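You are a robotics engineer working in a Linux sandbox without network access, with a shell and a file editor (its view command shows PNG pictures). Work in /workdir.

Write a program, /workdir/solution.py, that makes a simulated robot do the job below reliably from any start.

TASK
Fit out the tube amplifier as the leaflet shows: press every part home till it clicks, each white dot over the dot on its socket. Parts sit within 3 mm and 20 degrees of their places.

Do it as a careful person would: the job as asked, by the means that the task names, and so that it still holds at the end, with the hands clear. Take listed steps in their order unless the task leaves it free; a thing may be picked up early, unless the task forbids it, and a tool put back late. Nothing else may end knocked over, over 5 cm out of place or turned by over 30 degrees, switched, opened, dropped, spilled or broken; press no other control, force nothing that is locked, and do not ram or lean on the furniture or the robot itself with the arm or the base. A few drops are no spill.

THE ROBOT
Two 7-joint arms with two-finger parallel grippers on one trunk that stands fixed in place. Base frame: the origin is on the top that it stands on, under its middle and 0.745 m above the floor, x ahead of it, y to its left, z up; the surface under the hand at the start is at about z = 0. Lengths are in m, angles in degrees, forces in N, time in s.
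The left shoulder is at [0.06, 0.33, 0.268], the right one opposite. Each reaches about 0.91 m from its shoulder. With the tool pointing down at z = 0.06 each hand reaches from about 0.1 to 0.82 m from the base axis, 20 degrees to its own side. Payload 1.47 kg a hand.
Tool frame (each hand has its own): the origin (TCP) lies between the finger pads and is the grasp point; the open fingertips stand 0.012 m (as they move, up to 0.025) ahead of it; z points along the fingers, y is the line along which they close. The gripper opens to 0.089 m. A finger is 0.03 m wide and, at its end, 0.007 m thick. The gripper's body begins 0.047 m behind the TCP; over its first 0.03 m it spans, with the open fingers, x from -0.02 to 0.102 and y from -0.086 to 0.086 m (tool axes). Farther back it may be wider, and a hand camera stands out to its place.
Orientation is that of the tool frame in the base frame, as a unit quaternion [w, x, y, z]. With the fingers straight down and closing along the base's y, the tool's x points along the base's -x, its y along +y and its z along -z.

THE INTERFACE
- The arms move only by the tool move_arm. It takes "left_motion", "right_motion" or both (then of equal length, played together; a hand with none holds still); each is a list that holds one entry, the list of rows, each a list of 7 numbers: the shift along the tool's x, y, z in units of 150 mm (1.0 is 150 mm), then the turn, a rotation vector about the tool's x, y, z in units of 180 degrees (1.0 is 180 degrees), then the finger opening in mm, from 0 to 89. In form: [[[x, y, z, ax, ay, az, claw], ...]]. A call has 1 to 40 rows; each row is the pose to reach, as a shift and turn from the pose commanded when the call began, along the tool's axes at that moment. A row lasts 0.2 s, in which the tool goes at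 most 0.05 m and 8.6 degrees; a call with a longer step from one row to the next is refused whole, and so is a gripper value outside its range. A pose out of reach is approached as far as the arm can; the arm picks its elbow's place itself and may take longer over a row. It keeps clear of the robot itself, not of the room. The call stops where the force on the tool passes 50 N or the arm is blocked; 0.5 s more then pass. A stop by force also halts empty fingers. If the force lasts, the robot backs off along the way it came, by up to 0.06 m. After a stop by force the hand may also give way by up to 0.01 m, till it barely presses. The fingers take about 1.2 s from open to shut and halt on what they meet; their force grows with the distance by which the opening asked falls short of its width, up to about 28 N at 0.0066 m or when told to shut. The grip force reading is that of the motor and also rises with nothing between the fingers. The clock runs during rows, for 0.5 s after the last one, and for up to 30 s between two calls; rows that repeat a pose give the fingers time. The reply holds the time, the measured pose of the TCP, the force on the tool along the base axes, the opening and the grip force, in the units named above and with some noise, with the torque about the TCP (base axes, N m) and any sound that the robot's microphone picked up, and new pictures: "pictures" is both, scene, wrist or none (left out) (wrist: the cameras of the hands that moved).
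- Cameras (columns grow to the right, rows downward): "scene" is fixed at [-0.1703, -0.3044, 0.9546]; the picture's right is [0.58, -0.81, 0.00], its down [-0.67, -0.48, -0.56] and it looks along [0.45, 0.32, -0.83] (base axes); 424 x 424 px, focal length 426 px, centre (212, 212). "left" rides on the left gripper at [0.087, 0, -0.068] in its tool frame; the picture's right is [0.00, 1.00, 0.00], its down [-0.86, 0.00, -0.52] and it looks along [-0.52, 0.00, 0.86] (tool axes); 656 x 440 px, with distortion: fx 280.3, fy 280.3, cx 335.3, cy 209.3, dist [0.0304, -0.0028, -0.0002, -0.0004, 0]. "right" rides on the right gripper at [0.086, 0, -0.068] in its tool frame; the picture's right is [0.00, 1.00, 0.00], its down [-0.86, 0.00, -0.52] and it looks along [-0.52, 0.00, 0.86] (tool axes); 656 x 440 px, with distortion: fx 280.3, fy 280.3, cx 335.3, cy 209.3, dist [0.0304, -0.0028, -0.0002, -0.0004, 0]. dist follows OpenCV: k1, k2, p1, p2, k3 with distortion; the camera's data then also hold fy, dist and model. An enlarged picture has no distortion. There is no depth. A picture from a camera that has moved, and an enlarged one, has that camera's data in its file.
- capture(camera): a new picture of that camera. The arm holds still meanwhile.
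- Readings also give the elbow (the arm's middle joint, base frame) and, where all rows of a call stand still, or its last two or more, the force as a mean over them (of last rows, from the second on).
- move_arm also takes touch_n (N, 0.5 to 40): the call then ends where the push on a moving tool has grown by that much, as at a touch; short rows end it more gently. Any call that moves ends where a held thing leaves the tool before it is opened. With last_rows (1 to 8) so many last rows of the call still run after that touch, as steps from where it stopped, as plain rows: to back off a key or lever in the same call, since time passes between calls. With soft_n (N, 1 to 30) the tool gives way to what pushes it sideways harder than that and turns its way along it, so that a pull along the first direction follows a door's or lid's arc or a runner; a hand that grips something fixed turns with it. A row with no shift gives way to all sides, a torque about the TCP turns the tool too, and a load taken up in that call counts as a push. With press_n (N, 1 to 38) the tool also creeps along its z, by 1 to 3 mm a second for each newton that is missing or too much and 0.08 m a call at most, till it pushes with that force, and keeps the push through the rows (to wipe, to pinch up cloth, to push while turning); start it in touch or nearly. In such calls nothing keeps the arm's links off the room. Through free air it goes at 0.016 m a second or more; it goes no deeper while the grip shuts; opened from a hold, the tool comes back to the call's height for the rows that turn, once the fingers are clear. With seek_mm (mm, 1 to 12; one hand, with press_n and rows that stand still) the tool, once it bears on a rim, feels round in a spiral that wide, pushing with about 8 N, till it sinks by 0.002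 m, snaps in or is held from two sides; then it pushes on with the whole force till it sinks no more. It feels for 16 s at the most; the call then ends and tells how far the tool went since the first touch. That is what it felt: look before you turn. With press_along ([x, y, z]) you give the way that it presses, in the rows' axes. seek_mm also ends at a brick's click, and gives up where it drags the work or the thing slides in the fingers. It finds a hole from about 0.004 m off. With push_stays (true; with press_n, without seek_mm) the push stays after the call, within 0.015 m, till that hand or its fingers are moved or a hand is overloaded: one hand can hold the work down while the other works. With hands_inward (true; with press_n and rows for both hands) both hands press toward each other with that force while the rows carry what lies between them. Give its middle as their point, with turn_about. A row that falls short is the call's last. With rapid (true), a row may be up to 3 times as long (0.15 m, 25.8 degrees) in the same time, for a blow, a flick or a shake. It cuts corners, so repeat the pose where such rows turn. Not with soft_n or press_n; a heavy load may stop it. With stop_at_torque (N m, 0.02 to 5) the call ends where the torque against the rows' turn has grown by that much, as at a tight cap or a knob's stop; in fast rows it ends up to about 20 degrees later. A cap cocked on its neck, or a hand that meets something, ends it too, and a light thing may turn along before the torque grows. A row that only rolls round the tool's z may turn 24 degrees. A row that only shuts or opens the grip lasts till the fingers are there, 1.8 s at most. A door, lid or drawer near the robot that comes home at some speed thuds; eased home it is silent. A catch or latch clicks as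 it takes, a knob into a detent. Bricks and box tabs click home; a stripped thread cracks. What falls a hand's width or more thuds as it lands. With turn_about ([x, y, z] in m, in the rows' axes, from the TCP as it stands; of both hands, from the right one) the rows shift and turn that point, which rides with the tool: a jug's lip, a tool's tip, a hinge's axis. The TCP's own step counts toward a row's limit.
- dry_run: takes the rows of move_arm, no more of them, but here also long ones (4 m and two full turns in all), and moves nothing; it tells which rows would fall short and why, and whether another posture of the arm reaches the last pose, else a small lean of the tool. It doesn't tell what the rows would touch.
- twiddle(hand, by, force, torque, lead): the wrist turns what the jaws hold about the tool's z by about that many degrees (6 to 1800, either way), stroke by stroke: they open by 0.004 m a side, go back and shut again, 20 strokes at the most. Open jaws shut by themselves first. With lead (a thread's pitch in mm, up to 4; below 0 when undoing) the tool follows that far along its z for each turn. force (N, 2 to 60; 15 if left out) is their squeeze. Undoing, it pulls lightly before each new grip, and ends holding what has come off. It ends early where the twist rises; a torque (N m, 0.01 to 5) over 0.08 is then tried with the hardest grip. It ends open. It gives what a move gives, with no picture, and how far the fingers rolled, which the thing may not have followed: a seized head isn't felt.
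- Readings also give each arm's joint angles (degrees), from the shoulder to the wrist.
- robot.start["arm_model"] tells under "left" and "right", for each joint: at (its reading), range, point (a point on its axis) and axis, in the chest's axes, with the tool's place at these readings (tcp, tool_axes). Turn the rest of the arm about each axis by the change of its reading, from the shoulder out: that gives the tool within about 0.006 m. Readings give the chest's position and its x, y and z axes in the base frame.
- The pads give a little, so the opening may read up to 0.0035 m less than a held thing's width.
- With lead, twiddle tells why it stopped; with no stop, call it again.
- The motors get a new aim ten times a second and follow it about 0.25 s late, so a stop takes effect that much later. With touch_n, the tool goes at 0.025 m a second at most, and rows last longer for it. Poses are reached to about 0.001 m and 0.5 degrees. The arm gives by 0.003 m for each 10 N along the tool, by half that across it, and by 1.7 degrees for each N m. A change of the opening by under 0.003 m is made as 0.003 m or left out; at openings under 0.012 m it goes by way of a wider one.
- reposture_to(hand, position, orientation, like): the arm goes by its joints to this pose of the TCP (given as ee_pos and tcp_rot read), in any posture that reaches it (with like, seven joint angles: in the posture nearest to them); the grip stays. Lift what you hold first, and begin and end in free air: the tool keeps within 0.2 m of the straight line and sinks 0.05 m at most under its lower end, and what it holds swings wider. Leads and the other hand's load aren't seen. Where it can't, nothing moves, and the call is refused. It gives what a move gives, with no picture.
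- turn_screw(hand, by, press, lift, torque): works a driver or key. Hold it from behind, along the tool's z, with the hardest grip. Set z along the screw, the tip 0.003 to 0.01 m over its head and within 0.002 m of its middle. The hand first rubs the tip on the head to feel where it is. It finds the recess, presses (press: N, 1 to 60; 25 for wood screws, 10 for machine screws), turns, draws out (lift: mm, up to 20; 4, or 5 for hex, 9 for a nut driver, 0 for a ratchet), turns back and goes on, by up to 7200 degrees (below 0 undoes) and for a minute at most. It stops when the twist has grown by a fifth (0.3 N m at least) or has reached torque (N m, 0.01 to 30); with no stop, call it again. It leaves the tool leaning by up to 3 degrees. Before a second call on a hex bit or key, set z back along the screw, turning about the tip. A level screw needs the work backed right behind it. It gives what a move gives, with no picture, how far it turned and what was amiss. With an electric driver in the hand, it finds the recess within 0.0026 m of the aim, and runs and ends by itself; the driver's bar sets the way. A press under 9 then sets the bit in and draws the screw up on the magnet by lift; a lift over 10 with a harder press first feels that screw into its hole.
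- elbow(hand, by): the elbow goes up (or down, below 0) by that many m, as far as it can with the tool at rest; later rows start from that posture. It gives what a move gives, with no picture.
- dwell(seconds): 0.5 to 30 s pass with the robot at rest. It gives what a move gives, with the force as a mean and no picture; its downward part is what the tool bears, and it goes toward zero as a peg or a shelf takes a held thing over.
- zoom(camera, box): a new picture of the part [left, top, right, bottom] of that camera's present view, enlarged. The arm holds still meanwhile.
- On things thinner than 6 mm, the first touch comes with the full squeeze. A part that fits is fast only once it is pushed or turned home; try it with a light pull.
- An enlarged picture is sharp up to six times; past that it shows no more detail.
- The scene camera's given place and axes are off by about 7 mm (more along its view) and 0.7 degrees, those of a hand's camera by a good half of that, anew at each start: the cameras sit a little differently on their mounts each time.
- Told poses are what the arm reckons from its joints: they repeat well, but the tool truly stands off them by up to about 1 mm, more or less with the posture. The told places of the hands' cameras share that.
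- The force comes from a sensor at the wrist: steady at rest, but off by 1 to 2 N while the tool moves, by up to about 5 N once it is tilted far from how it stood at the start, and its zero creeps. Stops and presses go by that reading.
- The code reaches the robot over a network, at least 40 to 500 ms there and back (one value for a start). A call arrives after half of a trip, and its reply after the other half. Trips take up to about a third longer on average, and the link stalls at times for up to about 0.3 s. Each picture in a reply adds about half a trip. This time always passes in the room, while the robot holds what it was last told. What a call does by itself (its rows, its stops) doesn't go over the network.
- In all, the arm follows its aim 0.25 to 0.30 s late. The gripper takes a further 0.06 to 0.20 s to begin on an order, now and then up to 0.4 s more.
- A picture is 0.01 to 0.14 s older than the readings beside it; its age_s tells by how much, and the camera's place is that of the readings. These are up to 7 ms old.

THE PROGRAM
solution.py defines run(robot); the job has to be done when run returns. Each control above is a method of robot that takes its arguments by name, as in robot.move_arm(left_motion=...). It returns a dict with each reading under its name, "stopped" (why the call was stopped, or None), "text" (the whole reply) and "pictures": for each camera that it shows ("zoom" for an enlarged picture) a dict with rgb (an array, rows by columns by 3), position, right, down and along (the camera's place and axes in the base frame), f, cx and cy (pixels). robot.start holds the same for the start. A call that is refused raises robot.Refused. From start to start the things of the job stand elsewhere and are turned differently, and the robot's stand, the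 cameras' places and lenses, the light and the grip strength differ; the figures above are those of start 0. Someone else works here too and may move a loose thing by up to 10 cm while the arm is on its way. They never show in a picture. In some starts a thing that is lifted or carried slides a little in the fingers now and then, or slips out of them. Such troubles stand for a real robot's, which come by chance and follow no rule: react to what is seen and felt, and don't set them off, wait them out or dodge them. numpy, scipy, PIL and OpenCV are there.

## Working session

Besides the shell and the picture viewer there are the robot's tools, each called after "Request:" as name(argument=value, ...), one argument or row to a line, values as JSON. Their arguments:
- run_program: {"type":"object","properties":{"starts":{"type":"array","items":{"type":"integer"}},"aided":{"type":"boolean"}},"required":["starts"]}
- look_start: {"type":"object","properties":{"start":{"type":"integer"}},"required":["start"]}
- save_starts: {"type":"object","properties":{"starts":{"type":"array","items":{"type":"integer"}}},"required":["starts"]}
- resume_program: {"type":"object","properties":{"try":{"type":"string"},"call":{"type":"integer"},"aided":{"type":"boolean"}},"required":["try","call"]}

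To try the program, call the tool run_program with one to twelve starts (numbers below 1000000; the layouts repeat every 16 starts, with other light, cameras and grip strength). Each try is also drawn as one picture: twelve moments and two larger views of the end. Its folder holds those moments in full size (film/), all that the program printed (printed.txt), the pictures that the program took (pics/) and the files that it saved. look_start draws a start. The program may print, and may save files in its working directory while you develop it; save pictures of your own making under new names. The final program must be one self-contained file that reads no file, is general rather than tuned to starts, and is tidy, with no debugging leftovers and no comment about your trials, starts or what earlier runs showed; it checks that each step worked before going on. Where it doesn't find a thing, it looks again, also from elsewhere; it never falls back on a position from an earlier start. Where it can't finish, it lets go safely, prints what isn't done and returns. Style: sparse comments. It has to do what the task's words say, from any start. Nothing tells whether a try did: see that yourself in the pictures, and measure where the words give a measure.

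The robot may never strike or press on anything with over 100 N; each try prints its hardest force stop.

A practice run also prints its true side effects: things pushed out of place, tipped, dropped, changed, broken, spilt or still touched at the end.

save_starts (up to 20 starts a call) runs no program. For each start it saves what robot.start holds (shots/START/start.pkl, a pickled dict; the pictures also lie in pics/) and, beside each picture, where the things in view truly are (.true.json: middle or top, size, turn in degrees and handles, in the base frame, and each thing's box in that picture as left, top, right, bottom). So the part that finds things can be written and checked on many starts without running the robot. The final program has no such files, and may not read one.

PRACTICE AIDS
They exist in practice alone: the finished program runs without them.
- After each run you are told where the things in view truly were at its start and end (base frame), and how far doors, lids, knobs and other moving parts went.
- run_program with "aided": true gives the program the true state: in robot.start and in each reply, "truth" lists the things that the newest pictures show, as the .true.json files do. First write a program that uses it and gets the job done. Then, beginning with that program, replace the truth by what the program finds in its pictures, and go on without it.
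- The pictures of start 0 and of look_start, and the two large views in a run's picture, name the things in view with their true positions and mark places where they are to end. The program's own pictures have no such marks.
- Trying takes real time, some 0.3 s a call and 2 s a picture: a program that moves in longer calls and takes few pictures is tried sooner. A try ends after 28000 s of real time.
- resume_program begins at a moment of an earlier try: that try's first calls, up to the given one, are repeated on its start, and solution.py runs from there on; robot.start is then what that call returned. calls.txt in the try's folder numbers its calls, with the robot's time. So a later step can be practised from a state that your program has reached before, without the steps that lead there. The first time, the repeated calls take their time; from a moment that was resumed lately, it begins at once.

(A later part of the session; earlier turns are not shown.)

```bash
cd /workdir; cat src/c_shapes.py src/d_sight.py
```

```text
# ---------------------------------------------------------------- shapes

ROOM, BOARD, RACK, DECK, COIL, SHEET, SOCKET, FINGER = range(8)


def lathe(profile, sides=32):
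    around = np.linspace(0, 2 * np.pi, sides, endpoint=False)
    return np.array([[r * np.cos(a), r * np.sin(a), s] for s, r in profile for a in around])


class Turned:
    """A round body made of convex pieces, each a list of (height over the foot, radius) in mm."""

    def __init__(self, label, *pieces, at=(0, 0)):
        self.label, self.at = label, np.array([*at, 0.0])
        pieces = [np.array(piece, float) / 1000 for piece in pieces]
        self.meshes = [lathe(piece) + self.at for piece in pieces]
        self.profile = np.vstack(pieces)
        self.length, self.radius = self.profile.max(0)
        self.corners = self.at + list(itertools.product(*[(-self.radius, self.radius)] * 2, self.profile[[0, -1], 0]))

    def radius_at(self, s):
        return np.interp(s, *self.profile.T)

    def distance(self, points):
        s, r = points[..., 2], np.hypot(points[..., 0] - self.at[0], points[..., 1] - self.at[1])
        radial, axial = r - self.radius_at(s), np.maximum(self.profile[0, 0] - s, s - self.length)
        return np.hypot(np.maximum(radial, 0), np.maximum(axial, 0)) + np.minimum(np.maximum(radial, axial), 0)


class Box:
    def __init__(self, label, middle, half, R=np.eye(3)):
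        self.label, self.pose, self.half = label, Pose(np.array(middle, float), R), np.array(half, float)
        self.corners = self.pose.apply(np.array(list(itertools.product((-1, 1), repeat=3))) * self.half)
        self.meshes = [self.corners]

    def distance(self, points):
        d = np.abs(self.pose.local(points)) - self.half
        return np.linalg.norm(np.maximum(d, 0), axis=-1) + np.minimum(d.max(-1), 0)


class Hull:
    def __init__(self, corners):
        self.label, self.corners = ROOM, np.array(corners, float)
        self.planes = np.unique(ConvexHull(self.corners).equations.round(6), axis=0)

    def distance(self, points):
        return (points @ self.planes[:, :3].T + self.planes[:, 3]).max(-1)


class Kind(Turned):
    """A sort of part. Gripped from above, the fingertips come down to `reach`; from the side, to one of `waists`.
    Its foot starts down from the height `hover`, reaches its socket at `rim` and ends at `home`.
    It finds the mouth from `play` away, slips in under a push of `probe`, and is pushed with up to `firm` while held."""

    def __init__(self, label, name, *pieces, reach, hover=0.08, rim=0.054, home=0.046, play=0.0016, probe=4.5,
                 firm=34, waists=(), dot=None):
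        super().__init__(label, *pieces)
        self.name, self.reach, self.waists, self.dot = name, reach, waists, dot
        self.hover, self.rim, self.home, self.play, self.probe, self.firm = hover, rim, home, play, probe, firm
        self.pins = self.meshes[0][:, 2].max() if len(pieces) > 1 else 0.0
        heights = np.linspace(0, self.length, 20)
        self.surface = lathe(zip(heights, self.radius_at(heights)), 16)


RECTIFIER = Kind(8, "rectifier tube", [(0, 9.3), (10, 9.3)], [(10, 15.5), (28, 15.5)],
                 [(28, 14), (60, 19), (65, 19.4), (70, 19), (89, 12.3)], [(89, 12.3), (100, 10.5), (106, 3.5)],
                 reach=0.057, waists=(0.024, 0.016, 0.034), dot=0.0217)
POWER = Kind(9, "power tube", [(0, 9.3), (10, 9.3)], [(10, 15.5), (30, 15.5)],
             [(30, 14.2), (83, 14.2), (89, 11.7), (93, 7.2), (95, 2)],
             reach=0.060, waists=(0.024, 0.016, 0.032, 0.048), dot=0.023)
CAPACITOR = Kind(10, "capacitor", [(0, 9.3), (10, 9.3)], [(10, 15.5), (22, 16), (69.5, 16), (71, 14.5)],
                 reach=0.050, probe=10, waists=(0.028, 0.020, 0.012, 0.036), dot=0.0155)
SMALL = Kind(11, "small tube", [(0, 6.7), (8.5, 6.7)], [(8.5, 9.3), (10, 10.4), (45.5, 10.4), (53, 5.5), (57, 1)],
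             reach=0.031, home=0.0485, play=0.00095, waists=(0.012, 0.007, 0.017))
SHIELD = Kind(12, "shield", [(0, 14), (62, 14), (64, 12)], reach=0.040, hover=0.125, rim=0.056, home=0.0455,
              play=0.00065, probe=3, firm=5, waists=(0.020, 0.012, 0.004, 0.028))
KNOB = Kind(13, "knob", [(0, 12.3), (14, 12.3), (17, 10.5)], reach=0.003, rim=0.0585, home=0.0485, play=0.0007)
JEWEL = Kind(14, "pilot jewel", [(0, 9.5), (10, 9.5), (15, 7.3), (18, 4)], reach=0.003, rim=0.057, home=0.0485,
             play=0.00095)
KINDS = [RECTIFIER, POWER, CAPACITOR, SMALL, SHIELD, KNOB, JEWEL]

OCTAL = [(x, 0.008) for x in (0, 0.056, -0.056, 0.108, -0.108)] + [(0.110, -0.044), (-0.110, -0.044)]
NOVAL = [(x, -0.040) for x in (0, 0.055, -0.055)]
SHAFTS = [(x, -0.082) for x in (0, 0.055, -0.055)]
LAMP = [(0.110, -0.085)]

CHASSIS = ([Box(DECK, [0, 0, 0.021], [0.135, 0.105, 0.021])]
           + [Turned(SOCKET, [(42, 17), (54, 17)], at=at) for at in OCTAL]
           + [Turned(SOCKET, [(42, 11.3), (54, 11.3)], at=at) for at in NOVAL]
           + [Turned(SOCKET, [(42, 6.4), (45, 6.4)], [(45, 3), (58, 3)], at=at) for at in SHAFTS]
           + [Turned(SOCKET, [(42, 9), (45, 9)], [(45, 5), (54, 5)], at=at) for at in LAMP]
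           + [Box(COIL, [x, 0.072, 0.042 + high - 0.004 * bell], [wide - 0.007 * bell, 0.017 + 0.01 * bell, high - 0.004 * bell])
              for x, wide, high in ((-0.091, 0.031, 0.029), (0, 0.038, 0.038), (0.091, 0.031, 0.029)) for bell in (0, 1)])
PLANK = Box(BOARD, [0, 0, 0.005], [0.135, 0.14, 0.005])
TUBE_BOARD = [PLANK, Box(RACK, [0, 0.085, 0.016], [0.124, 0.023, 0.006]), Box(RACK, [0, 0, 0.016], [0.11, 0.023, 0.006])]
SMALL_BOARD = [PLANK, Box(RACK, [0, 0.085, 0.016], [0.105, 0.018, 0.006])]
PEDESTAL = [Turned(ROOM, [(0, 63), (600, 63)])]
MAST = [Turned(ROOM, [(0, 45), (30, 45)]), Box(ROOM, [-0.054, 0, 0.08], [0.066, 0.03, 0.08]),
        Box(ROOM, [-0.058, 0, 0.35], [0.033, 0.025, 0.35])]
LEAN = turn(X, -28)
LEAFLET = [Box(SHEET, np.array([0, -0.0965, 0]) + LEAN @ [0, 0.001, 0.15], [0.21, 0.001, 0.15], LEAN)]
LEAFLET.append(Hull([*LEAFLET[0].corners, [-0.21, 0.0965, 0], [0.21, 0.0965, 0]]))
LEAFLET_FOOT = [Box(SHEET, [0, -0.0765, 0], [0.215, 0.02, 0.002])]


def fingertip(opening):
    """How far the fingertips stand ahead of the TCP; they swing on links."""
    return np.sqrt(0.055 ** 2 - (opening / 2 - 0.009) ** 2) - 0.030


def gripper(opening):
    """Eight-cornered pieces in the tool frame: three for each finger, then body, wrist, plug and camera."""
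    def link(half, *corners):
        return np.array([[x, y, z] for x in (-half, half) for y, z in corners])

    def block(*faces):
        return np.array([[x, y, z] for z, back, front, half in faces for x in (back, front) for y in (-half, half)])

    h, t = opening / 2, fingertip(opening)
    finger = [link(0.015, (h, t), (h + 0.007, t), (h, t - 0.036), (h + 0.011, t - 0.036)),
              link(0.014, (h + 0.001, t - 0.036), (h + 0.012, t - 0.036), (h + 0.004, t - 0.052), (h + 0.034, t - 0.056)),
              link(0.012, (h + 0.004, t - 0.052), (h + 0.038, t - 0.056), (0.014, -0.076), (h / 2 + 0.046, -0.098))]
    return finger + [piece * [1, -1, 1] for piece in finger] + [
        block((-0.047, -0.022, 0.022, 0.036), (-0.1, -0.037, 0.037, 0.052)),
        block((-0.1, -0.037, 0.037, 0.052), (-0.27, -0.048, 0.048, 0.048)),
        block((-0.08, -0.056, -0.03, 0.014), (-0.12, -0.056, -0.03, 0.014)),
        block((-0.056, 0.06, 0.102, 0.023), (-0.105, 0.06, 0.102, 0.023))]


def along(foot, axis):
    axis = unit(axis)
    return Pose(np.asarray(foot, float), frame(axis, X if abs(axis[0]) < 0.8 else Y))


def outline(meshes, pose, view, spacing=3.0):
    """Points on the silhouette of a union of convex meshes, in its own frame, with outward picture normals."""
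    hulls = []
    for mesh in meshes:
        pixels = view.project(pose.apply(mesh))
        order = cv2.convexHull(pixels.astype(np.float32), clockwise=False, returnPoints=False).ravel()
        hulls.append((mesh[order], pixels[order]))
    points, normals = [], []
    for i, (corners, pixels) in enumerate(hulls):
        edges = np.roll(pixels, -1, 0) - pixels
        lengths = np.linalg.norm(edges, axis=1) + 1e-9
        ends = np.cumsum(lengths)
        marks = np.arange(spacing / 2, ends[-1], max(spacing, ends[-1] / 150))
        k = np.searchsorted(ends, marks)
        t = 1 - (ends[k] - marks) / lengths[k]
        at = pixels[k] + t[:, None] * edges[k]
        free = view.inside(at, 2)
        for j, (_, other) in enumerate(hulls):
            if j != i:
                side = np.roll(other, -1, 0) - other
                side = side / (np.linalg.norm(side, axis=1, keepdims=True) + 1e-9)
                d = at[:, None] - other
                free &= (d[..., 0] * side[:, 1] - d[..., 1] * side[:, 0]).max(1) > 1.0
        points.append((corners[k] + t[:, None] * (np.roll(corners, -1, 0) - corners)[k])[free])
        normals.append((edges[k, ::-1] * [1, -1] / lengths[k, None])[free])
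    return np.vstack(points), np.vstack(normals)


def sample(image, pixels):
    flat = pixels.reshape(-1, 2).astype(np.float32)
    pad = -len(flat) % 256
    grid = np.vstack([flat, np.zeros((pad + 256, 2), np.float32)]).reshape(-1, 256, 2)
    values = cv2.remap(image, grid, None, cv2.INTER_LINEAR, borderMode=cv2.BORDER_REPLICATE)
    return values.reshape((-1,) + image.shape[2:])[:len(flat)].reshape(pixels.shape[:-1] + image.shape[2:])


# ---------------------------------------------------------------- sight

class Net:
    """A small U-Net. For every second pixel it gives the odds of each label, the way to the middle of the part
    that shows there, and how far up that part it is (-1 at the foot, 1 at the top)."""

    def __init__(self):
        data, self.layers = lzma.decompress(base64.b85decode("".join(WEIGHTS.split()))), []
        while data:
            taps, fed, made = data[:3]
            numbers = np.frombuffer(data, np.float32, 1 + made, 3)
            weights = np.frombuffer(data, np.int8, taps * fed * made, 3 + numbers.nbytes)
            self.layers.append((weights.reshape(taps, fed, made).astype(np.float32) * numbers[0], numbers[1:]))
            data = data[3 + numbers.nbytes + weights.nbytes:]

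    @staticmethod
    def convolve(x, layer):
        (weights, bias), (high, wide, deep) = layer, x.shape
        if len(weights) == 1:
            return (x.reshape(-1, deep) @ weights[0] + bias).reshape(high, wide, -1)
        flat = np.pad(x, ((1, 2), (1, 1), (0, 0))).reshape(-1, deep)
        y = np.tile(bias, (high * (wide + 2), 1))
        for first in range(0, len(y), 512):
            block = y[first:first + 512]
            for tap, w in enumerate(weights):
                at = first + tap // 3 * (wide + 2) + tap % 3
                block += flat[at:at + len(block)] @ w
        return y.reshape(high, wide + 2, -1)[:, :wide]

    def __call__(self, rgb):
        high, wide = rgb.shape[:2]
        x = np.pad(np.sqrt(rgb.astype(np.float32)) / 4 - np.float32(2.6),
                   ((0, -high % 32), (0, -wide % 32), (0, 0)), "reflect")
        layers, skips = iter(self.layers), []
        for depth in (1, 1, 2, 1, 1):
            h, w = x.shape[0] // 2, x.shape[1] // 2
            x = x.reshape(h, 2, w, 2, -1).transpose(0, 2, 1, 3, 4).reshape(h, w, -1)
            x = np.maximum(self.convolve(x, next(layers)), 0)
            for _ in range(depth):
                x = np.maximum(x + self.convolve(x, next(layers)), 0)
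            skips.append(x)
        for skip in skips[-2::-1]:
            x = np.maximum(skip + self.convolve(x, next(layers)).repeat(2, 0).repeat(2, 1), 0)
            x = np.maximum(x + self.convolve(x, next(layers)), 0)
        out = self.convolve(x, next(layers))[:high // 2, :wide // 2]
        odds = np.exp(np.maximum(out[..., :-3] - out[..., :-3].max(-1, keepdims=True), -30))
        return odds / odds.sum(-1, keepdims=True), 16 * out[..., -3:-1], np.clip(out[..., -1], -1, 1)


@dataclass(eq=False)
class Spot:
    """A part as it shows in one picture."""
    view: View
    odds: np.ndarray
    middle: np.ndarray
    worth: float


@functools.lru_cache(None)
def network():
    return Net()


def study(view):
    """Label the picture and gather the pixels that point to the same middle into spots."""
    odds, ways, heights = network()(view.rgb)
    view.odds, view.spots = np.round(255 * np.dstack([odds, heights / 2 + 0.5])).astype(np.uint8), []
    rows, columns = np.nonzero(odds[..., FINGER + 1:].sum(-1) > 0.6)
    pixels = 2 * np.c_[columns, rows] + 0.5
    middles = np.clip(pixels + ways[rows, columns], 0, view.size - 1)
    cells, votes = tuple((middles[:, ::-1] // 2).astype(int).T), np.zeros(odds.shape[:2], np.float32)
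    np.add.at(votes, cells, 1)
    groups = cv2.connectedComponents(np.uint8(cv2.GaussianBlur(votes, (0, 0), 1.5) > 0.9))[1][cells]
    for group in np.unique(groups[groups > 0]):
        mine = groups == group
        worth = min(1.0, mine.sum() / 50) * (1 if view.inside(pixels[mine], 3).all() else 0.4)
        view.spots.append(Spot(view, odds[rows[mine], columns[mine], FINGER + 1:].mean(0), middles[mine].mean(0), worth))
    return view


def odds_at(view, pixels):
    return sample(view.odds, (pixels - 0.5) / 2) / np.float32(255)


@dataclass(eq=False)
class Thing:
    """Shapes at a pose. Fixtures only slide and turn on the table; a part may lie any way."""
    shapes: list
    pose: Pose
    keyed: bool = False  # its x is known to point at its dot
    pinched: bool = False  # it sits between the pads, about as the pose in the tool frame says
    matched: int = 0
    seen: int = 0

    @property
    def kind(self):
        return self.shapes[0] if isinstance(self.shapes[0], Kind) else None

    @property
    def middle(self):
        return self.pose.apply(Z * self.kind.length / 2) if self.kind else self.pose.p

    @property
    def ends(self):
        return self.pose.apply([[0, 0, 0], [0, 0, self.kind.length]])

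    @property
    def support(self):
        return self.matched / (self.seen + 1)

    @property
    def merit(self):
        return self.matched * self.support ** 2

    @property
    def tilt(self):
        return angle(self.pose.axis, Z)

    def distance(self, points):
        return np.min([shape.distance(self.pose.local(points)) for shape in self.shapes], 0)

    def freedom(self):
        """The shifts and turns about its middle that a fit may make, each scaled by how far it may be off."""
        if not self.kind:
            return np.eye(6)[:, [0, 1, 5]] * [0.005, 0.005, 0.03]
        if not self.pinched:
            return block_diag(0.005 * np.eye(3), 0.25 * self.pose.R[:, :2])
        turns = np.array([unit(cross(self.pose.axis, Y)) * 0.012, Y * 0.018])
        shifts = [self.pose.axis * 0.003, Y * 0.0002, turns[0] * 0.035]
        return np.block([[np.array(shifts), np.zeros((3, 3))], [np.cross(turns, self.middle - Z * 0.012), turns]]).T

    def nudge(self, twist):
        R, middle = rodrigues(twist[3:]), self.middle
        self.pose = Pose(middle + twist[:3] + R @ (self.pose.p - middle), R @ self.pose.R)


def meeting(origins, directions):
    """The point nearest to all the given rays."""
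    across = np.array([np.eye(3) - np.outer(unit(d), unit(d)) for d in directions])
    return np.linalg.solve(across.sum(0) + 1e-9 * np.eye(3), np.einsum("nij,nj->i", across, origins))


def find_parts(views):
    """Parts that show in at least two of the pictures."""
    spots = [spot for view in views for spot in view.spots]
    if not spots:
        return []
    eyes = np.array([spot.view.pose.p for spot in spots])
    rays = np.array([unit(spot.view.rays(spot.middle)) for spot in spots])
    odds = np.array([spot.odds for spot in spots])
    owner = np.array([views.index(spot.view) for spot in spots])
    worth = np.array([spot.worth for spot in spots])
    alike, guesses = odds @ odds.T > 0.15, []
    for i, j in zip(*np.nonzero(np.triu(alike) & (owner[:, None] != owner) & (rays @ rays.T < 0.99))):
        point = meeting(eyes[[i, j]], rays[[i, j]])
        miss = np.linalg.norm(np.cross(point - eyes, rays), axis=1)
        if max(miss[i], miss[j]) < 0.01 and -0.005 < point[2] < 0.125:
            guesses.append(worth * (alike[i] & alike[j]) * np.clip(1 - (miss / 0.016) ** 2, 0, None))
    parts, guesses = [], np.array(guesses).reshape(-1, len(spots))
    while len(guesses) and guesses.sum(1).max() > 0.8:
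        votes = guesses[guesses.sum(1).argmax()].copy()
        guesses[:, votes > 0] = 0
        group = [max(np.nonzero(owner == k)[0], key=votes.__getitem__) for k in set(owner[votes > 0])]
        if len(group) > 1:
            parts.append(part_from([spots[i] for i in group], votes[group]))
    return parts


def likeness(kind, middles, axes, views):
    """How well a part at each of these places would explain the pictures; 1 for a perfect side view."""
    heights = np.linspace(0.05, 0.95, 10) * kind.length
    radii, total = kind.radius_at(heights), 0.0
    for view in views:
        toward = view.pose.p - middles
        facing = np.sum(toward * axes, 1, keepdims=True) / np.linalg.norm(toward, axis=-1, keepdims=True)
        aside = np.cross(axes, toward + 1e-6)
        aside /= np.linalg.norm(aside, axis=1, keepdims=True)
        front = np.cross(aside, axes)
        flank = [(s, r * (np.sqrt(1 - k * k) * front + k * aside)) for s, r in zip(heights, radii) for k in (-0.7, 0, 0.7)]
        end = np.where(facing > 0, kind.length, 0), np.where(facing > 0, radii[-1], radii[0])
        face = [(end[0], 0.6 * end[1] * way) for way in (front, -front, aside, -aside)]
        up = np.array([s / kind.length + 0 * facing for s, _ in flank + face])
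        pixels = view.project(middles + (up - 0.5) * kind.length * axes + np.array([out for _, out in flank + face]))
        area = np.array([np.sqrt(np.abs(1 - facing[:, 0] ** 2)) / 30] * 30
                        + [np.abs(facing[:, 0]) * kind.radius * 0.4 / kind.length] * 4)
        odds = odds_at(view, pixels)
        match = odds[..., FINGER + 1:-1].sum(-1) * 0.3 + odds[..., kind.label] * 0.7
        score = match * (1 - np.abs(odds[..., -1] - up[..., 0])) - odds[..., :DECK].sum(-1)
        total = total + np.sum(score * area * view.inside(pixels), 0)
    return total / len(views)


def part_from(spots, weights):
    """The kind and lie of part that best explains the spots."""
    views = [spots[i].view for i in np.argsort(-weights)[:5]]
    middle = meeting([spot.view.pose.p for spot in spots], [spot.view.rays(spot.middle) for spot in spots])
    kind = KINDS[int(np.argmax(weights @ [spot.odds for spot in spots]))]
    rise = np.linspace(-1, 1, 500)
    axes = np.array([np.sqrt(1 - z * z) * level(137.508 * i) + z * Z for i, z in enumerate(rise)])
    axis = axes[likeness(kind, middle + 0 * axes, axes, views).argmax()]
    middles = middle + np.outer(np.linspace(-0.3, 0.3, 13) * kind.length, axis)
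    middle = middles[likeness(kind, middles, axis + 0 * middles, views).argmax()]
    return Thing([kind], along(middle - axis * kind.length / 2, axis))


def sense(part, views):
    """How much better the part explains the pictures than it would the other way round."""
    this, other = likeness(part.kind, np.array([part.middle] * 2), np.outer([1, -1], part.pose.axis), views)
    return (this - other) * len(views)


def edges(thing, view, reach):
    """Outline points, their picture normals, how far off the labels change there, and how many points find no edge."""
    found, missed = [], 0
    steps = np.arange(-reach, reach + 0.5)
    for shape in thing.shapes:
        corners = view.pose.local(thing.pose.apply(shape.corners))
        if shape.label in (ROOM, COIL) or corners[:, 2].min() < 0.02:
            continue
        pixels = view.centre + view.f * corners[:, :2] / corners[:, 2:]
        if np.any(pixels.max(0) < 0) or np.any(pixels.min(0) > view.size):
            continue
        points, normals = outline(shape.meshes, thing.pose, view)
        points = thing.pose.apply(points)
        odds = odds_at(view, view.project(points)[:, None] + steps[:, None] * normals[:, None])
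        own, ground = odds[..., shape.label], odds[..., :FINGER if thing.kind else min(shape.label, COIL)].sum(-1)
        lead, plain = own - ground, own + ground > 0.6
        crossing = (lead[:, :-1] > 0) & (lead[:, 1:] <= 0) & plain[:, :-1] & plain[:, 1:]
        offs = np.where(crossing, steps[:-1] + lead[:, :-1] / np.maximum(-np.diff(lead), 1e-6), np.inf)
        off = offs[np.arange(len(offs)), np.abs(offs).argmin(1)]
        missed += np.sum(plain.all(1) & (np.abs(off) > 2.5))
        found.append(np.c_[points, normals, off][np.isfinite(off)])
    found = np.vstack(found + [np.zeros((0, 6))])
    return found[:, :3], found[:, 3:5], found[:, 5], missed


def fit(things, views, reaches=(8, 5, 3, 3), slack=None):
    """Move the things till their outlines lie on the labels' edges.

    With slack (shift, turn) each hand's camera may also move on its mount; those moves are returned."""
    hands = sorted({view.hand for view in views}) if slack else []
    trims, loose = {hand: Pose() for hand in hands}, np.repeat(slack or (0, 0), 3)
    starts = np.cumsum([0] + [thing.freedom().shape[1] for thing in things] + [6] * len(hands))
    moved = np.zeros(starts[-1])
    for reach in reaches:
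        H, g = np.eye(len(moved)), -moved
        for k, thing in enumerate(things):
            thing.matched = thing.seen = 0
            for view in views:
                points, normals, off, missed = edges(thing, view, reach)
                thing.matched += np.sum(np.abs(off) <= 2.5)
                thing.seen += np.sum(np.abs(off) <= 2.5) + missed
                c = view.pose.local(points)
                slope = view.f / c[:, 2:] * np.c_[normals, -np.sum(normals * c[:, :2], 1) / c[:, 2]]
                pull = slope @ view.pose.R.T
                J = np.c_[pull, np.cross(points - thing.middle, pull)] @ thing.freedom()
                at = np.arange(starts[k], starts[k + 1])
                if slack:
                    J = np.c_[J, -np.c_[slope, np.cross(c, slope)] * loose]
                    at = np.r_[at, starts[len(things) + hands.index(view.hand)] + np.arange(6)]
                weight = (0.5 if thing.kind else 0.2) / (1 + (off / (0.4 * reach)) ** 2)
                H[np.ix_(at, at)] += J.T @ (weight[:, None] * J)
                g[at] += J.T @ (weight * off)
        step = np.linalg.solve(H, g)
        moved += step
        steps = np.split(step, starts[1:-1])
        for thing, mine in zip(things, steps):
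            thing.nudge(thing.freedom() @ mine)
        for hand, mine in zip(hands, steps[len(things):]):
            change = Pose(mine[:3] * loose[:3], rodrigues(mine[3:] * loose[3:]))
            trims[hand] = trims[hand] @ change
            for view in views:
                view.pose = view.pose @ change if view.hand == hand else view.pose
    return trims


def locate(shapes, views, yaws, taken=()):
    """The pose at which a plan of the shapes best matches the labels, laid out on the table."""
    cell = 0.005
    grid = np.stack(np.meshgrid(np.arange(0, 0.8, cell), np.arange(-0.75, 0.85, cell), [0.0]), -1)[:, :, 0]
    free = np.ones(grid.shape[:2], bool)
    for thing in taken:
        free &= thing.shapes[0].distance(thing.pose.local(grid + Z * 0.005)) > 0
    labels = sorted({shape.label for shape in shapes} - {ROOM})
    maps = []
    for label in labels:
        height = np.median([shape.corners[:, 2].max() for shape in shapes if shape.label == label])
        total, count = np.zeros((2,) + grid.shape[:2], np.float32)
        for view in views:
            pixels = view.project(grid + Z * height)
            seen = view.inside(pixels) & free
            odds = odds_at(view, pixels[seen])
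            total[seen] += odds[:, label]
            count[seen] += odds[:, :FINGER].sum(1)
        maps.append(total / (count + 0.3))
    best = -np.inf, None
    for yaw in yaws:
        R, plan = turn(Z, yaw), np.zeros((97, 97), np.uint8)
        for shape in shapes:
            hull = cv2.convexHull((((np.vstack(shape.meshes) @ R.T)[:, :2] / cell + 48) * 16).astype(np.int32))
            cv2.fillConvexPoly(plan, hull, shape.label, shift=4)
        around = cv2.dilate(plan, np.ones((9, 9), np.uint8)) > 0
        score = sum(cv2.filter2D(odds, -1, np.float32((plan == label) - 0.5 * (around & (plan != label))),
                                 borderType=cv2.BORDER_CONSTANT) for label, odds in zip(labels, maps))
        _, most, _, (column, row) = cv2.minMaxLoc(score)
        if most > best[0]:
            best = most, Pose(grid[row, column], R)
    return best[1]


def best_of(things, views):
    fit(things, views, (14, 8, 5))
    return max(things, key=lambda thing: thing.merit)


def refind(held, views):
    """The part as it now sits in the fingers: much as it was taken, unless it has plainly swung or slid.

    The views are trued up on it."""
    slides = [np.array([x, 0, z]) for x, z in itertools.product(np.arange(-0.024, 0.025, 0.004), repeat=2)]
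    swung = [Pose(R=turn(Y, degrees)) @ held.pose for degrees in range(-60, 61, 6)]
    poses = [pose.shifted(slide) for pose in swung for slide in slides]
    feet, axes = np.array([(pose.p, pose.axis) for pose in poses]).swapaxes(0, 1)
    best = likeness(held.kind, feet + axes * held.kind.length / 2, axes, views).argmax()
    stayed, slid = replace(held, pinched=True), replace(held, pose=poses[best], pinched=False)
    fit([slid], views, (10, 8))
    slid.pinched = True
    for guess in stayed, slid:
        fit([guess], [copy.copy(view) for view in views], (8, 5, 3), slack=(0.0006, 0.0015))
    found = slid if slid.merit > 1.4 * stayed.merit + 10 else stayed
    fit([found], views, (5, 3, 3), slack=(0.0006, 0.0015))
    return found


def find_fixtures(views):
    """The chassis, the two boards and the leaflet."""
    found = [Thing(CHASSIS, locate(CHASSIS, views, range(0, 360, 5)))]
    for _ in range(2):
        plank = locate([PLANK], views, range(0, 90, 5), found)
        found.append(best_of([Thing(board, plank.rolled(90 * quarter))
                              for board in (TUBE_BOARD, SMALL_BOARD) for quarter in range(4)], views))
    foot = locate(LEAFLET_FOOT, views, range(-130, -49, 4))
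    found.append(best_of([Thing(LEAFLET, foot @ Pose(X * shift)) for shift in np.arange(-0.2, 0.21, 0.025)], views))
    return found


def find_dot(part, views):
    """The turn about the part's axis at which its white dot lies, and how clearly it shows.

    Glare comes in stripes and keeps its place while the part rolls; the dot is round and shows whenever it faces us."""
    bearings, marks = np.arange(0, 360, 3), []
    outward = np.array([level(bearing) for bearing in bearings])
    band = part.pose.apply(np.array([0.0155 * outward + Z * (part.kind.dot + 0.0008 * row) for row in range(-15, 16)]))
    for view in views:
        toward = view.pose.p - band[15]
        facing = np.sum(outward @ part.pose.R.T * toward, 1) / np.linalg.norm(toward, axis=1)
        white = cv2.blur(np.tile(sample(view.rgb, view.project(band)).min(-1), 3).astype(np.float32), (5, 5))
        around = [np.roll(white, step, (0, 1)) / 2 + np.roll(white, np.negative(step), (0, 1)) / 2
                  for step in ((7, 0), (5, 5), (0, 7), (-5, 5))]
        mark = (white - np.max(around, 0))[9:22, len(bearings):-len(bearings)].max(0)
        marks.append(np.where(facing > 0.4, mark, np.nan))
    score = np.nan_to_num(np.fmin.reduce(marks))
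    off = np.abs(wrap(bearings - bearings[score.argmax()]))
    weights = np.clip(score - 0.4 * score.max(), 0, None) * (off < 20)
    return heading(weights @ outward), score.max() - max(score[off > 25].max(), 0)


def settle(part, views):
    """Turn the part end for end if that suits the pictures better, and fit it finely."""
    if sense(part, views) < 0:
        part.pose = along(part.ends[1], -part.pose.axis)
    fit([part], views, (5, 3, 3))
```

```bash
cd /workdir; cat src/e_grips.py src/f_bench.py
```

```text
# ---------------------------------------------------------------- grips

CROWN, WAIST, SHIFT = "crown", "waist", "shift"


@functools.lru_cache(None)
def skin(millimetres):
    """Points all over the gripper at that opening, closest on the fingertips."""
    points = []
    for piece in gripper(min(millimetres / 1000, OPEN)):
        corners, spacing = piece.reshape(2, 2, 2, 3), 0.005 if piece[:, 2].max() > 0 else 0.011
        counts = [2 + int(np.linalg.norm(np.diff(corners, axis=k), axis=-1).max() / spacing) for k in range(3)]
        grid = np.einsum("ia,jb,kc,abcd->ijkd", *[np.linspace([1, 0], [0, 1], n) for n in counts], corners)
        outer = np.ones(counts, bool)
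        outer[1:-1, 1:-1, 1:-1] = False
        points.append(grid[outer])
    return np.vstack(points)


def body(opening, held=None):
    """Points on the gripper and on what it holds, in the tool frame."""
    points = skin(round(1000 * opening))
    return points if held is None else np.vstack([points, held.pose.apply(held.kind.surface)])


def gripper_at(tool, opening):
    return Thing([Hull(piece) for piece in gripper(opening)], tool)


class Clutter:
    """Things to keep clear of, with the table under them."""

    def __init__(self, things, table=0.0):
        self.table = table
        self.shapes = [(thing.pose, shape) for thing in things for shape in thing.shapes]
        corners = [pose.apply(shape.corners) for pose, shape in self.shapes]
        self.low, self.high = (np.reshape([end(c, 0) for c in corners], (-1, 3)) for end in (np.min, np.max))

    def distances(self, points, enough):
        least = np.minimum(points[:, 2] - self.table, enough)
        low, high = self.low - enough, self.high + enough
        for i in np.nonzero(np.all((low < points.max(0)) & (high > points.min(0)), 1))[0]:
            near = np.nonzero(np.all((points > low[i]) & (points < high[i]), 1))[0]
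            pose, shape = self.shapes[i]
            least[near] = np.minimum(least[near], shape.distance(pose.local(points[near])))
        return least

    def clearance(self, points, poses, enough=0.01):
        least = enough
        for pose in poses:
            least = min(least, self.distances(pose.apply(points), enough).min())
            if least < 0:
                break
        return least


def tightness(clearance, wanted=0.004):
    return np.inf if clearance < 0.0008 else 4 * max(0.0, 1 - clearance / wanted) ** 2


def cheapest(options, surcharge, limit=np.inf):
    """Of (cost, option) pairs, the one that is cheapest with its surcharge, which is only reckoned where it matters."""
    best, choice = limit, None
    for rank, (cost, option) in enumerate(sorted(options, key=lambda pair: pair[0])):
        if cost >= best or (choice and rank > 1000):
            break
        total = cost + surcharge(option)
        if total < best:
            best, choice = total, option
    return best, choice


@dataclass
class Grip:
    """A tool pose in the part's frame. CROWN serves to press it home, WAIST to hand it over, SHIFT to lay it elsewhere."""
    cost: float
    use: str
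    tool: Pose
    width: float
    opening: float

    def approach(self, part):
        tool = part @ self.tool
        return [tool.advanced(-back) for back in (0.003, 0.01, 0.02, 0.035, 0.06)]


def with_openings(cost, use, tool, width):
    return [Grip(cost + extra, use, tool, width, width + play)
            for play, extra in ((0.016, 0), (0.01, 0.3), (0.006, 1.2)) if width + play <= OPEN]


def crown_grips(kind, yaws):
    for (short, cost), yaw in itertools.product(((0, 0), (0.003, 0.7)), yaws):
        tip = kind.reach + short
        width = 2 * kind.radius_at(np.linspace(tip, tip + 0.036, 19)).max()
        yield from with_openings(cost, CROWN, Pose(Z * (tip + fingertip(width)), pointing_down(yaw)), width)


def ranked(choices):
    return {choice: 0.2 * rank for rank, choice in enumerate(choices)}


def side_grips(kind, use, waists, pitches, rolls):
    """Grips across the part, from its +x side. Pitches lean the hand toward its top, rolls round it; all carry costs."""
    heights = np.arange(0.0005, kind.length, 0.001)
    radii = kind.radius_at(heights)
    bites = {0.009: 0, 0.006: 0.05, 0.004: 0.25, 0.0028: 0.7, 0.001: 0.9, -0.001: 1.1}
    for waist, pitch, bite in itertools.product(waists, pitches, bites):
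        cos, sin = level(pitch)[:2]
        across, deep = cos * (heights - waist), bite + sin * (heights - waist)
        padded = (np.abs(across) < 0.015) & (deep > 0.002)
        width = 2 * radii[padded].max(initial=0)
        hold = np.sum(np.minimum(deep / 0.005, 1)[padded & (radii > width / 2 - 0.0015)])
        if hold < 3:
            continue
        cost = waists[waist] + pitches[pitch] + bites[bite] + 6 / hold + 2 * (width < 1.5 * kind.radius)
        for roll, flip in itertools.product(rolls, (1, -1)):
            R = frame(-cos * level(roll) - sin * Z, flip * (sin * level(roll) - cos * Z))
            tool = Pose(Z * waist, R).advanced(bite - fingertip(width))
            yield from with_openings(cost + rolls[roll] + 0.6 * (use == WAIST and flip < 0), use, tool, width)


def end_grips(kind):
    """Grips from end to end, for a part with no room at its sides."""
    for roll, aside, bite, flip in itertools.product((0, 15, -15, 30, -30), (0, 0.005, -0.005, 0.009, -0.009),
                                                     (0.008, 0.005), (1, -1)):
        R = frame(-level(roll), flip * level(roll + 90))
        tool = Pose(Z * kind.length / 2 + aside * R[:, 0], R).advanced(bite - fingertip(kind.length))
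        yield from with_openings(3 + 0.02 * abs(roll) + 60 * abs(aside) + 0.004 / bite, SHIFT, tool, kind.length)


@functools.lru_cache(None)
def grips_for(kind):
    """All ways to take up a part whose +x side faces up, with the corners of the fingertips and each approach."""
    def leans(cost, *angles):
        return {sign * lean: cost * lean for lean in angles for sign in (1, -1)}

    grips = list(crown_grips(kind, range(0, 360, 15)))
    if not kind.waists:
        pitches = {pitch: 3 + np.clip(30 - pitch, 0, 30) / 10 for pitch in (-45, -25, 0, 12, 22, 30, 40, 60, 75, 90)}
        rolls = leans(0.001, 0, 12, 25, 45, 68, 90, 112, 135, 158, 180)
        grips += side_grips(kind, SHIFT, dict.fromkeys((0.004, 0.008, 0.012), 0), pitches, rolls)
    else:
        grips += side_grips(kind, WAIST, ranked(kind.waists), leans(0.015, 0, 12, 25), leans(0.02, 0, 7, 15, 25, 38))
        waists = {waist: 3 + 15 * abs(waist - kind.length / 2) for waist in np.linspace(-0.006, kind.length + 0.002, 8)}
        grips += side_grips(kind, SHIFT, waists, leans(0.015, 0, 20, 45), leans(0.02, 0, 10, 22))
        grips += end_grips(kind)
    corners = np.array(list(itertools.product(np.linspace(-0.015, 0.015, 4), (-0.007, -1e-6, 1e-6, 0.007))))
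    tips = np.array([g.tool.apply(np.c_[corners + np.sign(corners) * [0, g.opening / 2], [fingertip(g.width)] * 16])
                     for g in grips])
    return grips, tips, np.array([grip.tool.axis for grip in grips])


def grips_beside(kind, use, giver, width):
    """Grips that stay clear of the hand that holds the part; giver is that hand's pose in the part's frame."""
    other = Clutter([gripper_at(giver, width), gripper_at(giver, width + 0.016)], table=-1)
    for quarter in range(4):
        yaw = heading(giver.R[:, 1]) + 90 * quarter
        grips = crown_grips(kind, [yaw]) if use == CROWN else side_grips(kind, WAIST, ranked(kind.waists), {0: 0}, {yaw: 0})
        cost, grip = cheapest([(g.cost, g) for g in grips],
                              lambda g: tightness(other.clearance(body(g.opening), g.approach(Pose())), 0.007))
        if grip:
            yield cost + 0.5 * (quarter % 2), grip


def best_grip(part, others, reach, limit):
    """The grip with the best hold that has room, can be handed on and is in reach. Turns the part's x upward."""
    part.pose = part.pose.rolled(heading(part.pose.R[2]))
    grips, tips, ways = grips_for(part.kind)
    clutter, handovers = Clutter(others), {}
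    ways = ways @ part.pose.R.T
    steep = np.nonzero(ways[:, 2] < -0.68)[0]
    tips, ways = part.pose.apply(tips[steep]), ways[steep]
    under, beside = (clutter.distances((tips - back * ways[:, None]).reshape(-1, 3), 0.005).reshape(-1, 16).min(1)
                     for back in (0, 0.003))
    options = [(grips[i].cost + tightness(room) / 2 + 0.7 * (1 + way[2]) + 0.2 * (gap < 0.002), grips[i])
               for i, gap, room, way in zip(steep, under, beside, ways) if gap > 0.0002]

    def surcharge(grip):
        cost = reach(grip)
        if cost < np.inf:
            cost += tightness(clutter.clearance(body(grip.opening), grip.approach(part.pose), 0.005)) / 2
        if cost < np.inf and grip.use == WAIST:
            key = tuple(np.round([grip.tool.p[2], *grip.tool.R[2]], 3))
            if key not in handovers:
                handovers[key] = min([c for c, _ in grips_beside(part.kind, CROWN, grip.tool, grip.width)] + [np.inf])
            cost += handovers[key]
        return cost

    return cheapest(options, surcharge, limit)


# ---------------------------------------------------------------- the bench

@dataclass(eq=False)
class Seat:
    kind: Kind
    at: tuple
    filled: bool = False
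    pressed: bool = False
    clicked: bool = False
    tries: int = 0
    hand: Hand = None  # the hand that filled it
    grip: Grip = None  # and how that hand stood to the part


class Bench:
    """What is known of the table and the things on it."""

    def __init__(self, hands):
        self.stand = [Thing(PEDESTAL, Pose(hand.base)) for hand in hands] + [Thing(MAST, Pose())]
        self.fixtures, self.loose = [], []
        order = ((RECTIFIER, OCTAL[:1]), (POWER, OCTAL[1:5]), (CAPACITOR, OCTAL[5:]), (SMALL, NOVAL), (SHIELD, NOVAL),
                 (KNOB, SHAFTS), (JEWEL, LAMP))
        self.seats = [Seat(kind, at) for kind, places in order for at in places]

    @property
    def chassis(self):
        return self.fixtures[0]

    def home(self, seat):
        """The pose of a part that is pressed home; its x, the side of the dot, faces the front."""
        return self.chassis.pose @ Pose(np.array([*seat.at, seat.kind.home]), frame(Z, -Y))

    def fitted(self):
        return [Thing([seat.kind], self.home(seat)) for seat in self.seats if seat.filled]

    def things(self):
        return self.stand + self.fixtures + self.fitted() + self.loose

    def vacant(self, kind):
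        """The empty seats for that kind; a shield's only once its tube is in."""
        waiting = [seat.at for seat in self.seats if kind is SHIELD and seat.kind is SMALL and not seat.filled]
        return [seat for seat in self.seats if seat.kind is kind and not seat.filled and seat.at not in waiting]

    def unpressed(self):
        return [seat for seat in self.seats if seat.filled and not seat.pressed]

    def on_chassis(self, part):
        return bool(self.chassis.distance(part.middle * [1, 1, 0] + Z * 0.02) < 0 and part.middle[2] > 0.045)

    def parts_in(self, views):
        """The loose parts that the pictures bear out."""
        fitted, parts = self.fitted(), []
        found = [part for part in find_parts(views)
                 if not any(other.distance(part.middle) < 0.004 for other in fitted)]
        fit(found, views, (10, 8, 5))
        for part in found:
            settle(part, views)
            self.rest(part)
        for part in sorted(found, key=lambda part: -part.matched * part.support):
            if (part.support > 0.5 and part.matched > 25 and -0.006 < self.gap_under(part) < 0.015
                    and all(other.distance(part.middle) > 0.003 for other in parts + fitted)):
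                parts.append(part)
        return parts

    def gap_under(self, part):
        """How far the part seems to be above what could bear it. The pins of a standing tube go into a rack."""
        points = part.pose.apply(part.kind.surface)
        ground = np.zeros(len(points))
        for thing in self.fixtures[:3] + self.fitted():
            for shape in thing.shapes:
                heights = thing.pose.apply(shape.corners)[:, 2]
                over = shape.distance(thing.pose.local(points * [1, 1, 0] + Z * heights.mean())) < -0.0025
                ground[over] = np.maximum(ground[over], heights.max() - part.kind.pins * (shape.label == RACK and part.tilt < 1))
        return (points[:, 2] - ground).min()

    def rest(self, part):
        """A part that seems about upright, or about to touch down, is so, for it could not rest otherwise."""
        if part.tilt < (10 if part.kind.waists else 20):
            part.nudge(np.r_[0, 0, 0, swing(part.pose.axis, Z)])
        gap = self.gap_under(part)
        if -0.009 < gap < 0.007:
            part.pose = part.pose.shifted(-Z * gap)

    def update(self, views, spot):
        """Take in close pictures of a spot: parts that came, went or moved."""
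        fresh = self.parts_in(views)
        for old in list(self.loose):
            twin = next((part for part in fresh if old.distance(part.middle) < 0.003), None)
            near = np.linalg.norm((old.middle - spot)[:2])
            if twin and near > 0.15 and twin.kind is old.kind:
                fresh.remove(twin)
            elif twin or near < 0.01 or likeness(old.kind, old.middle[None], old.pose.axis[None], views)[0] < -0.3:
                self.loose.remove(old)
        self.loose += fresh

    def floors(self):
        """A test for footprints: the height of the table or board under one that is level and bare, else None."""
        clutter = Clutter(self.things(), table=-1)
        corners = np.vstack([thing.pose.apply(thing.shapes[0].corners) for thing in self.fixtures])
        surely_table = ConvexHull(corners[corners[:, 2] < 0.02, :2]).equations

        def floor(points):
            for height in (2 * PLANK.half[2], 0.0):
                above, below = (clutter.distances(points * [1, 1, 0] + Z * (height + d), 0.01) for d in (0.009, -0.002))
                borne = below.max() < 0 if height else np.max(points[:, :2] @ surely_table[:, :2].T + surely_table[:, 2]) < 0
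                if borne and above.min() > 0.008:
                    return height
            return None

        return floor
```

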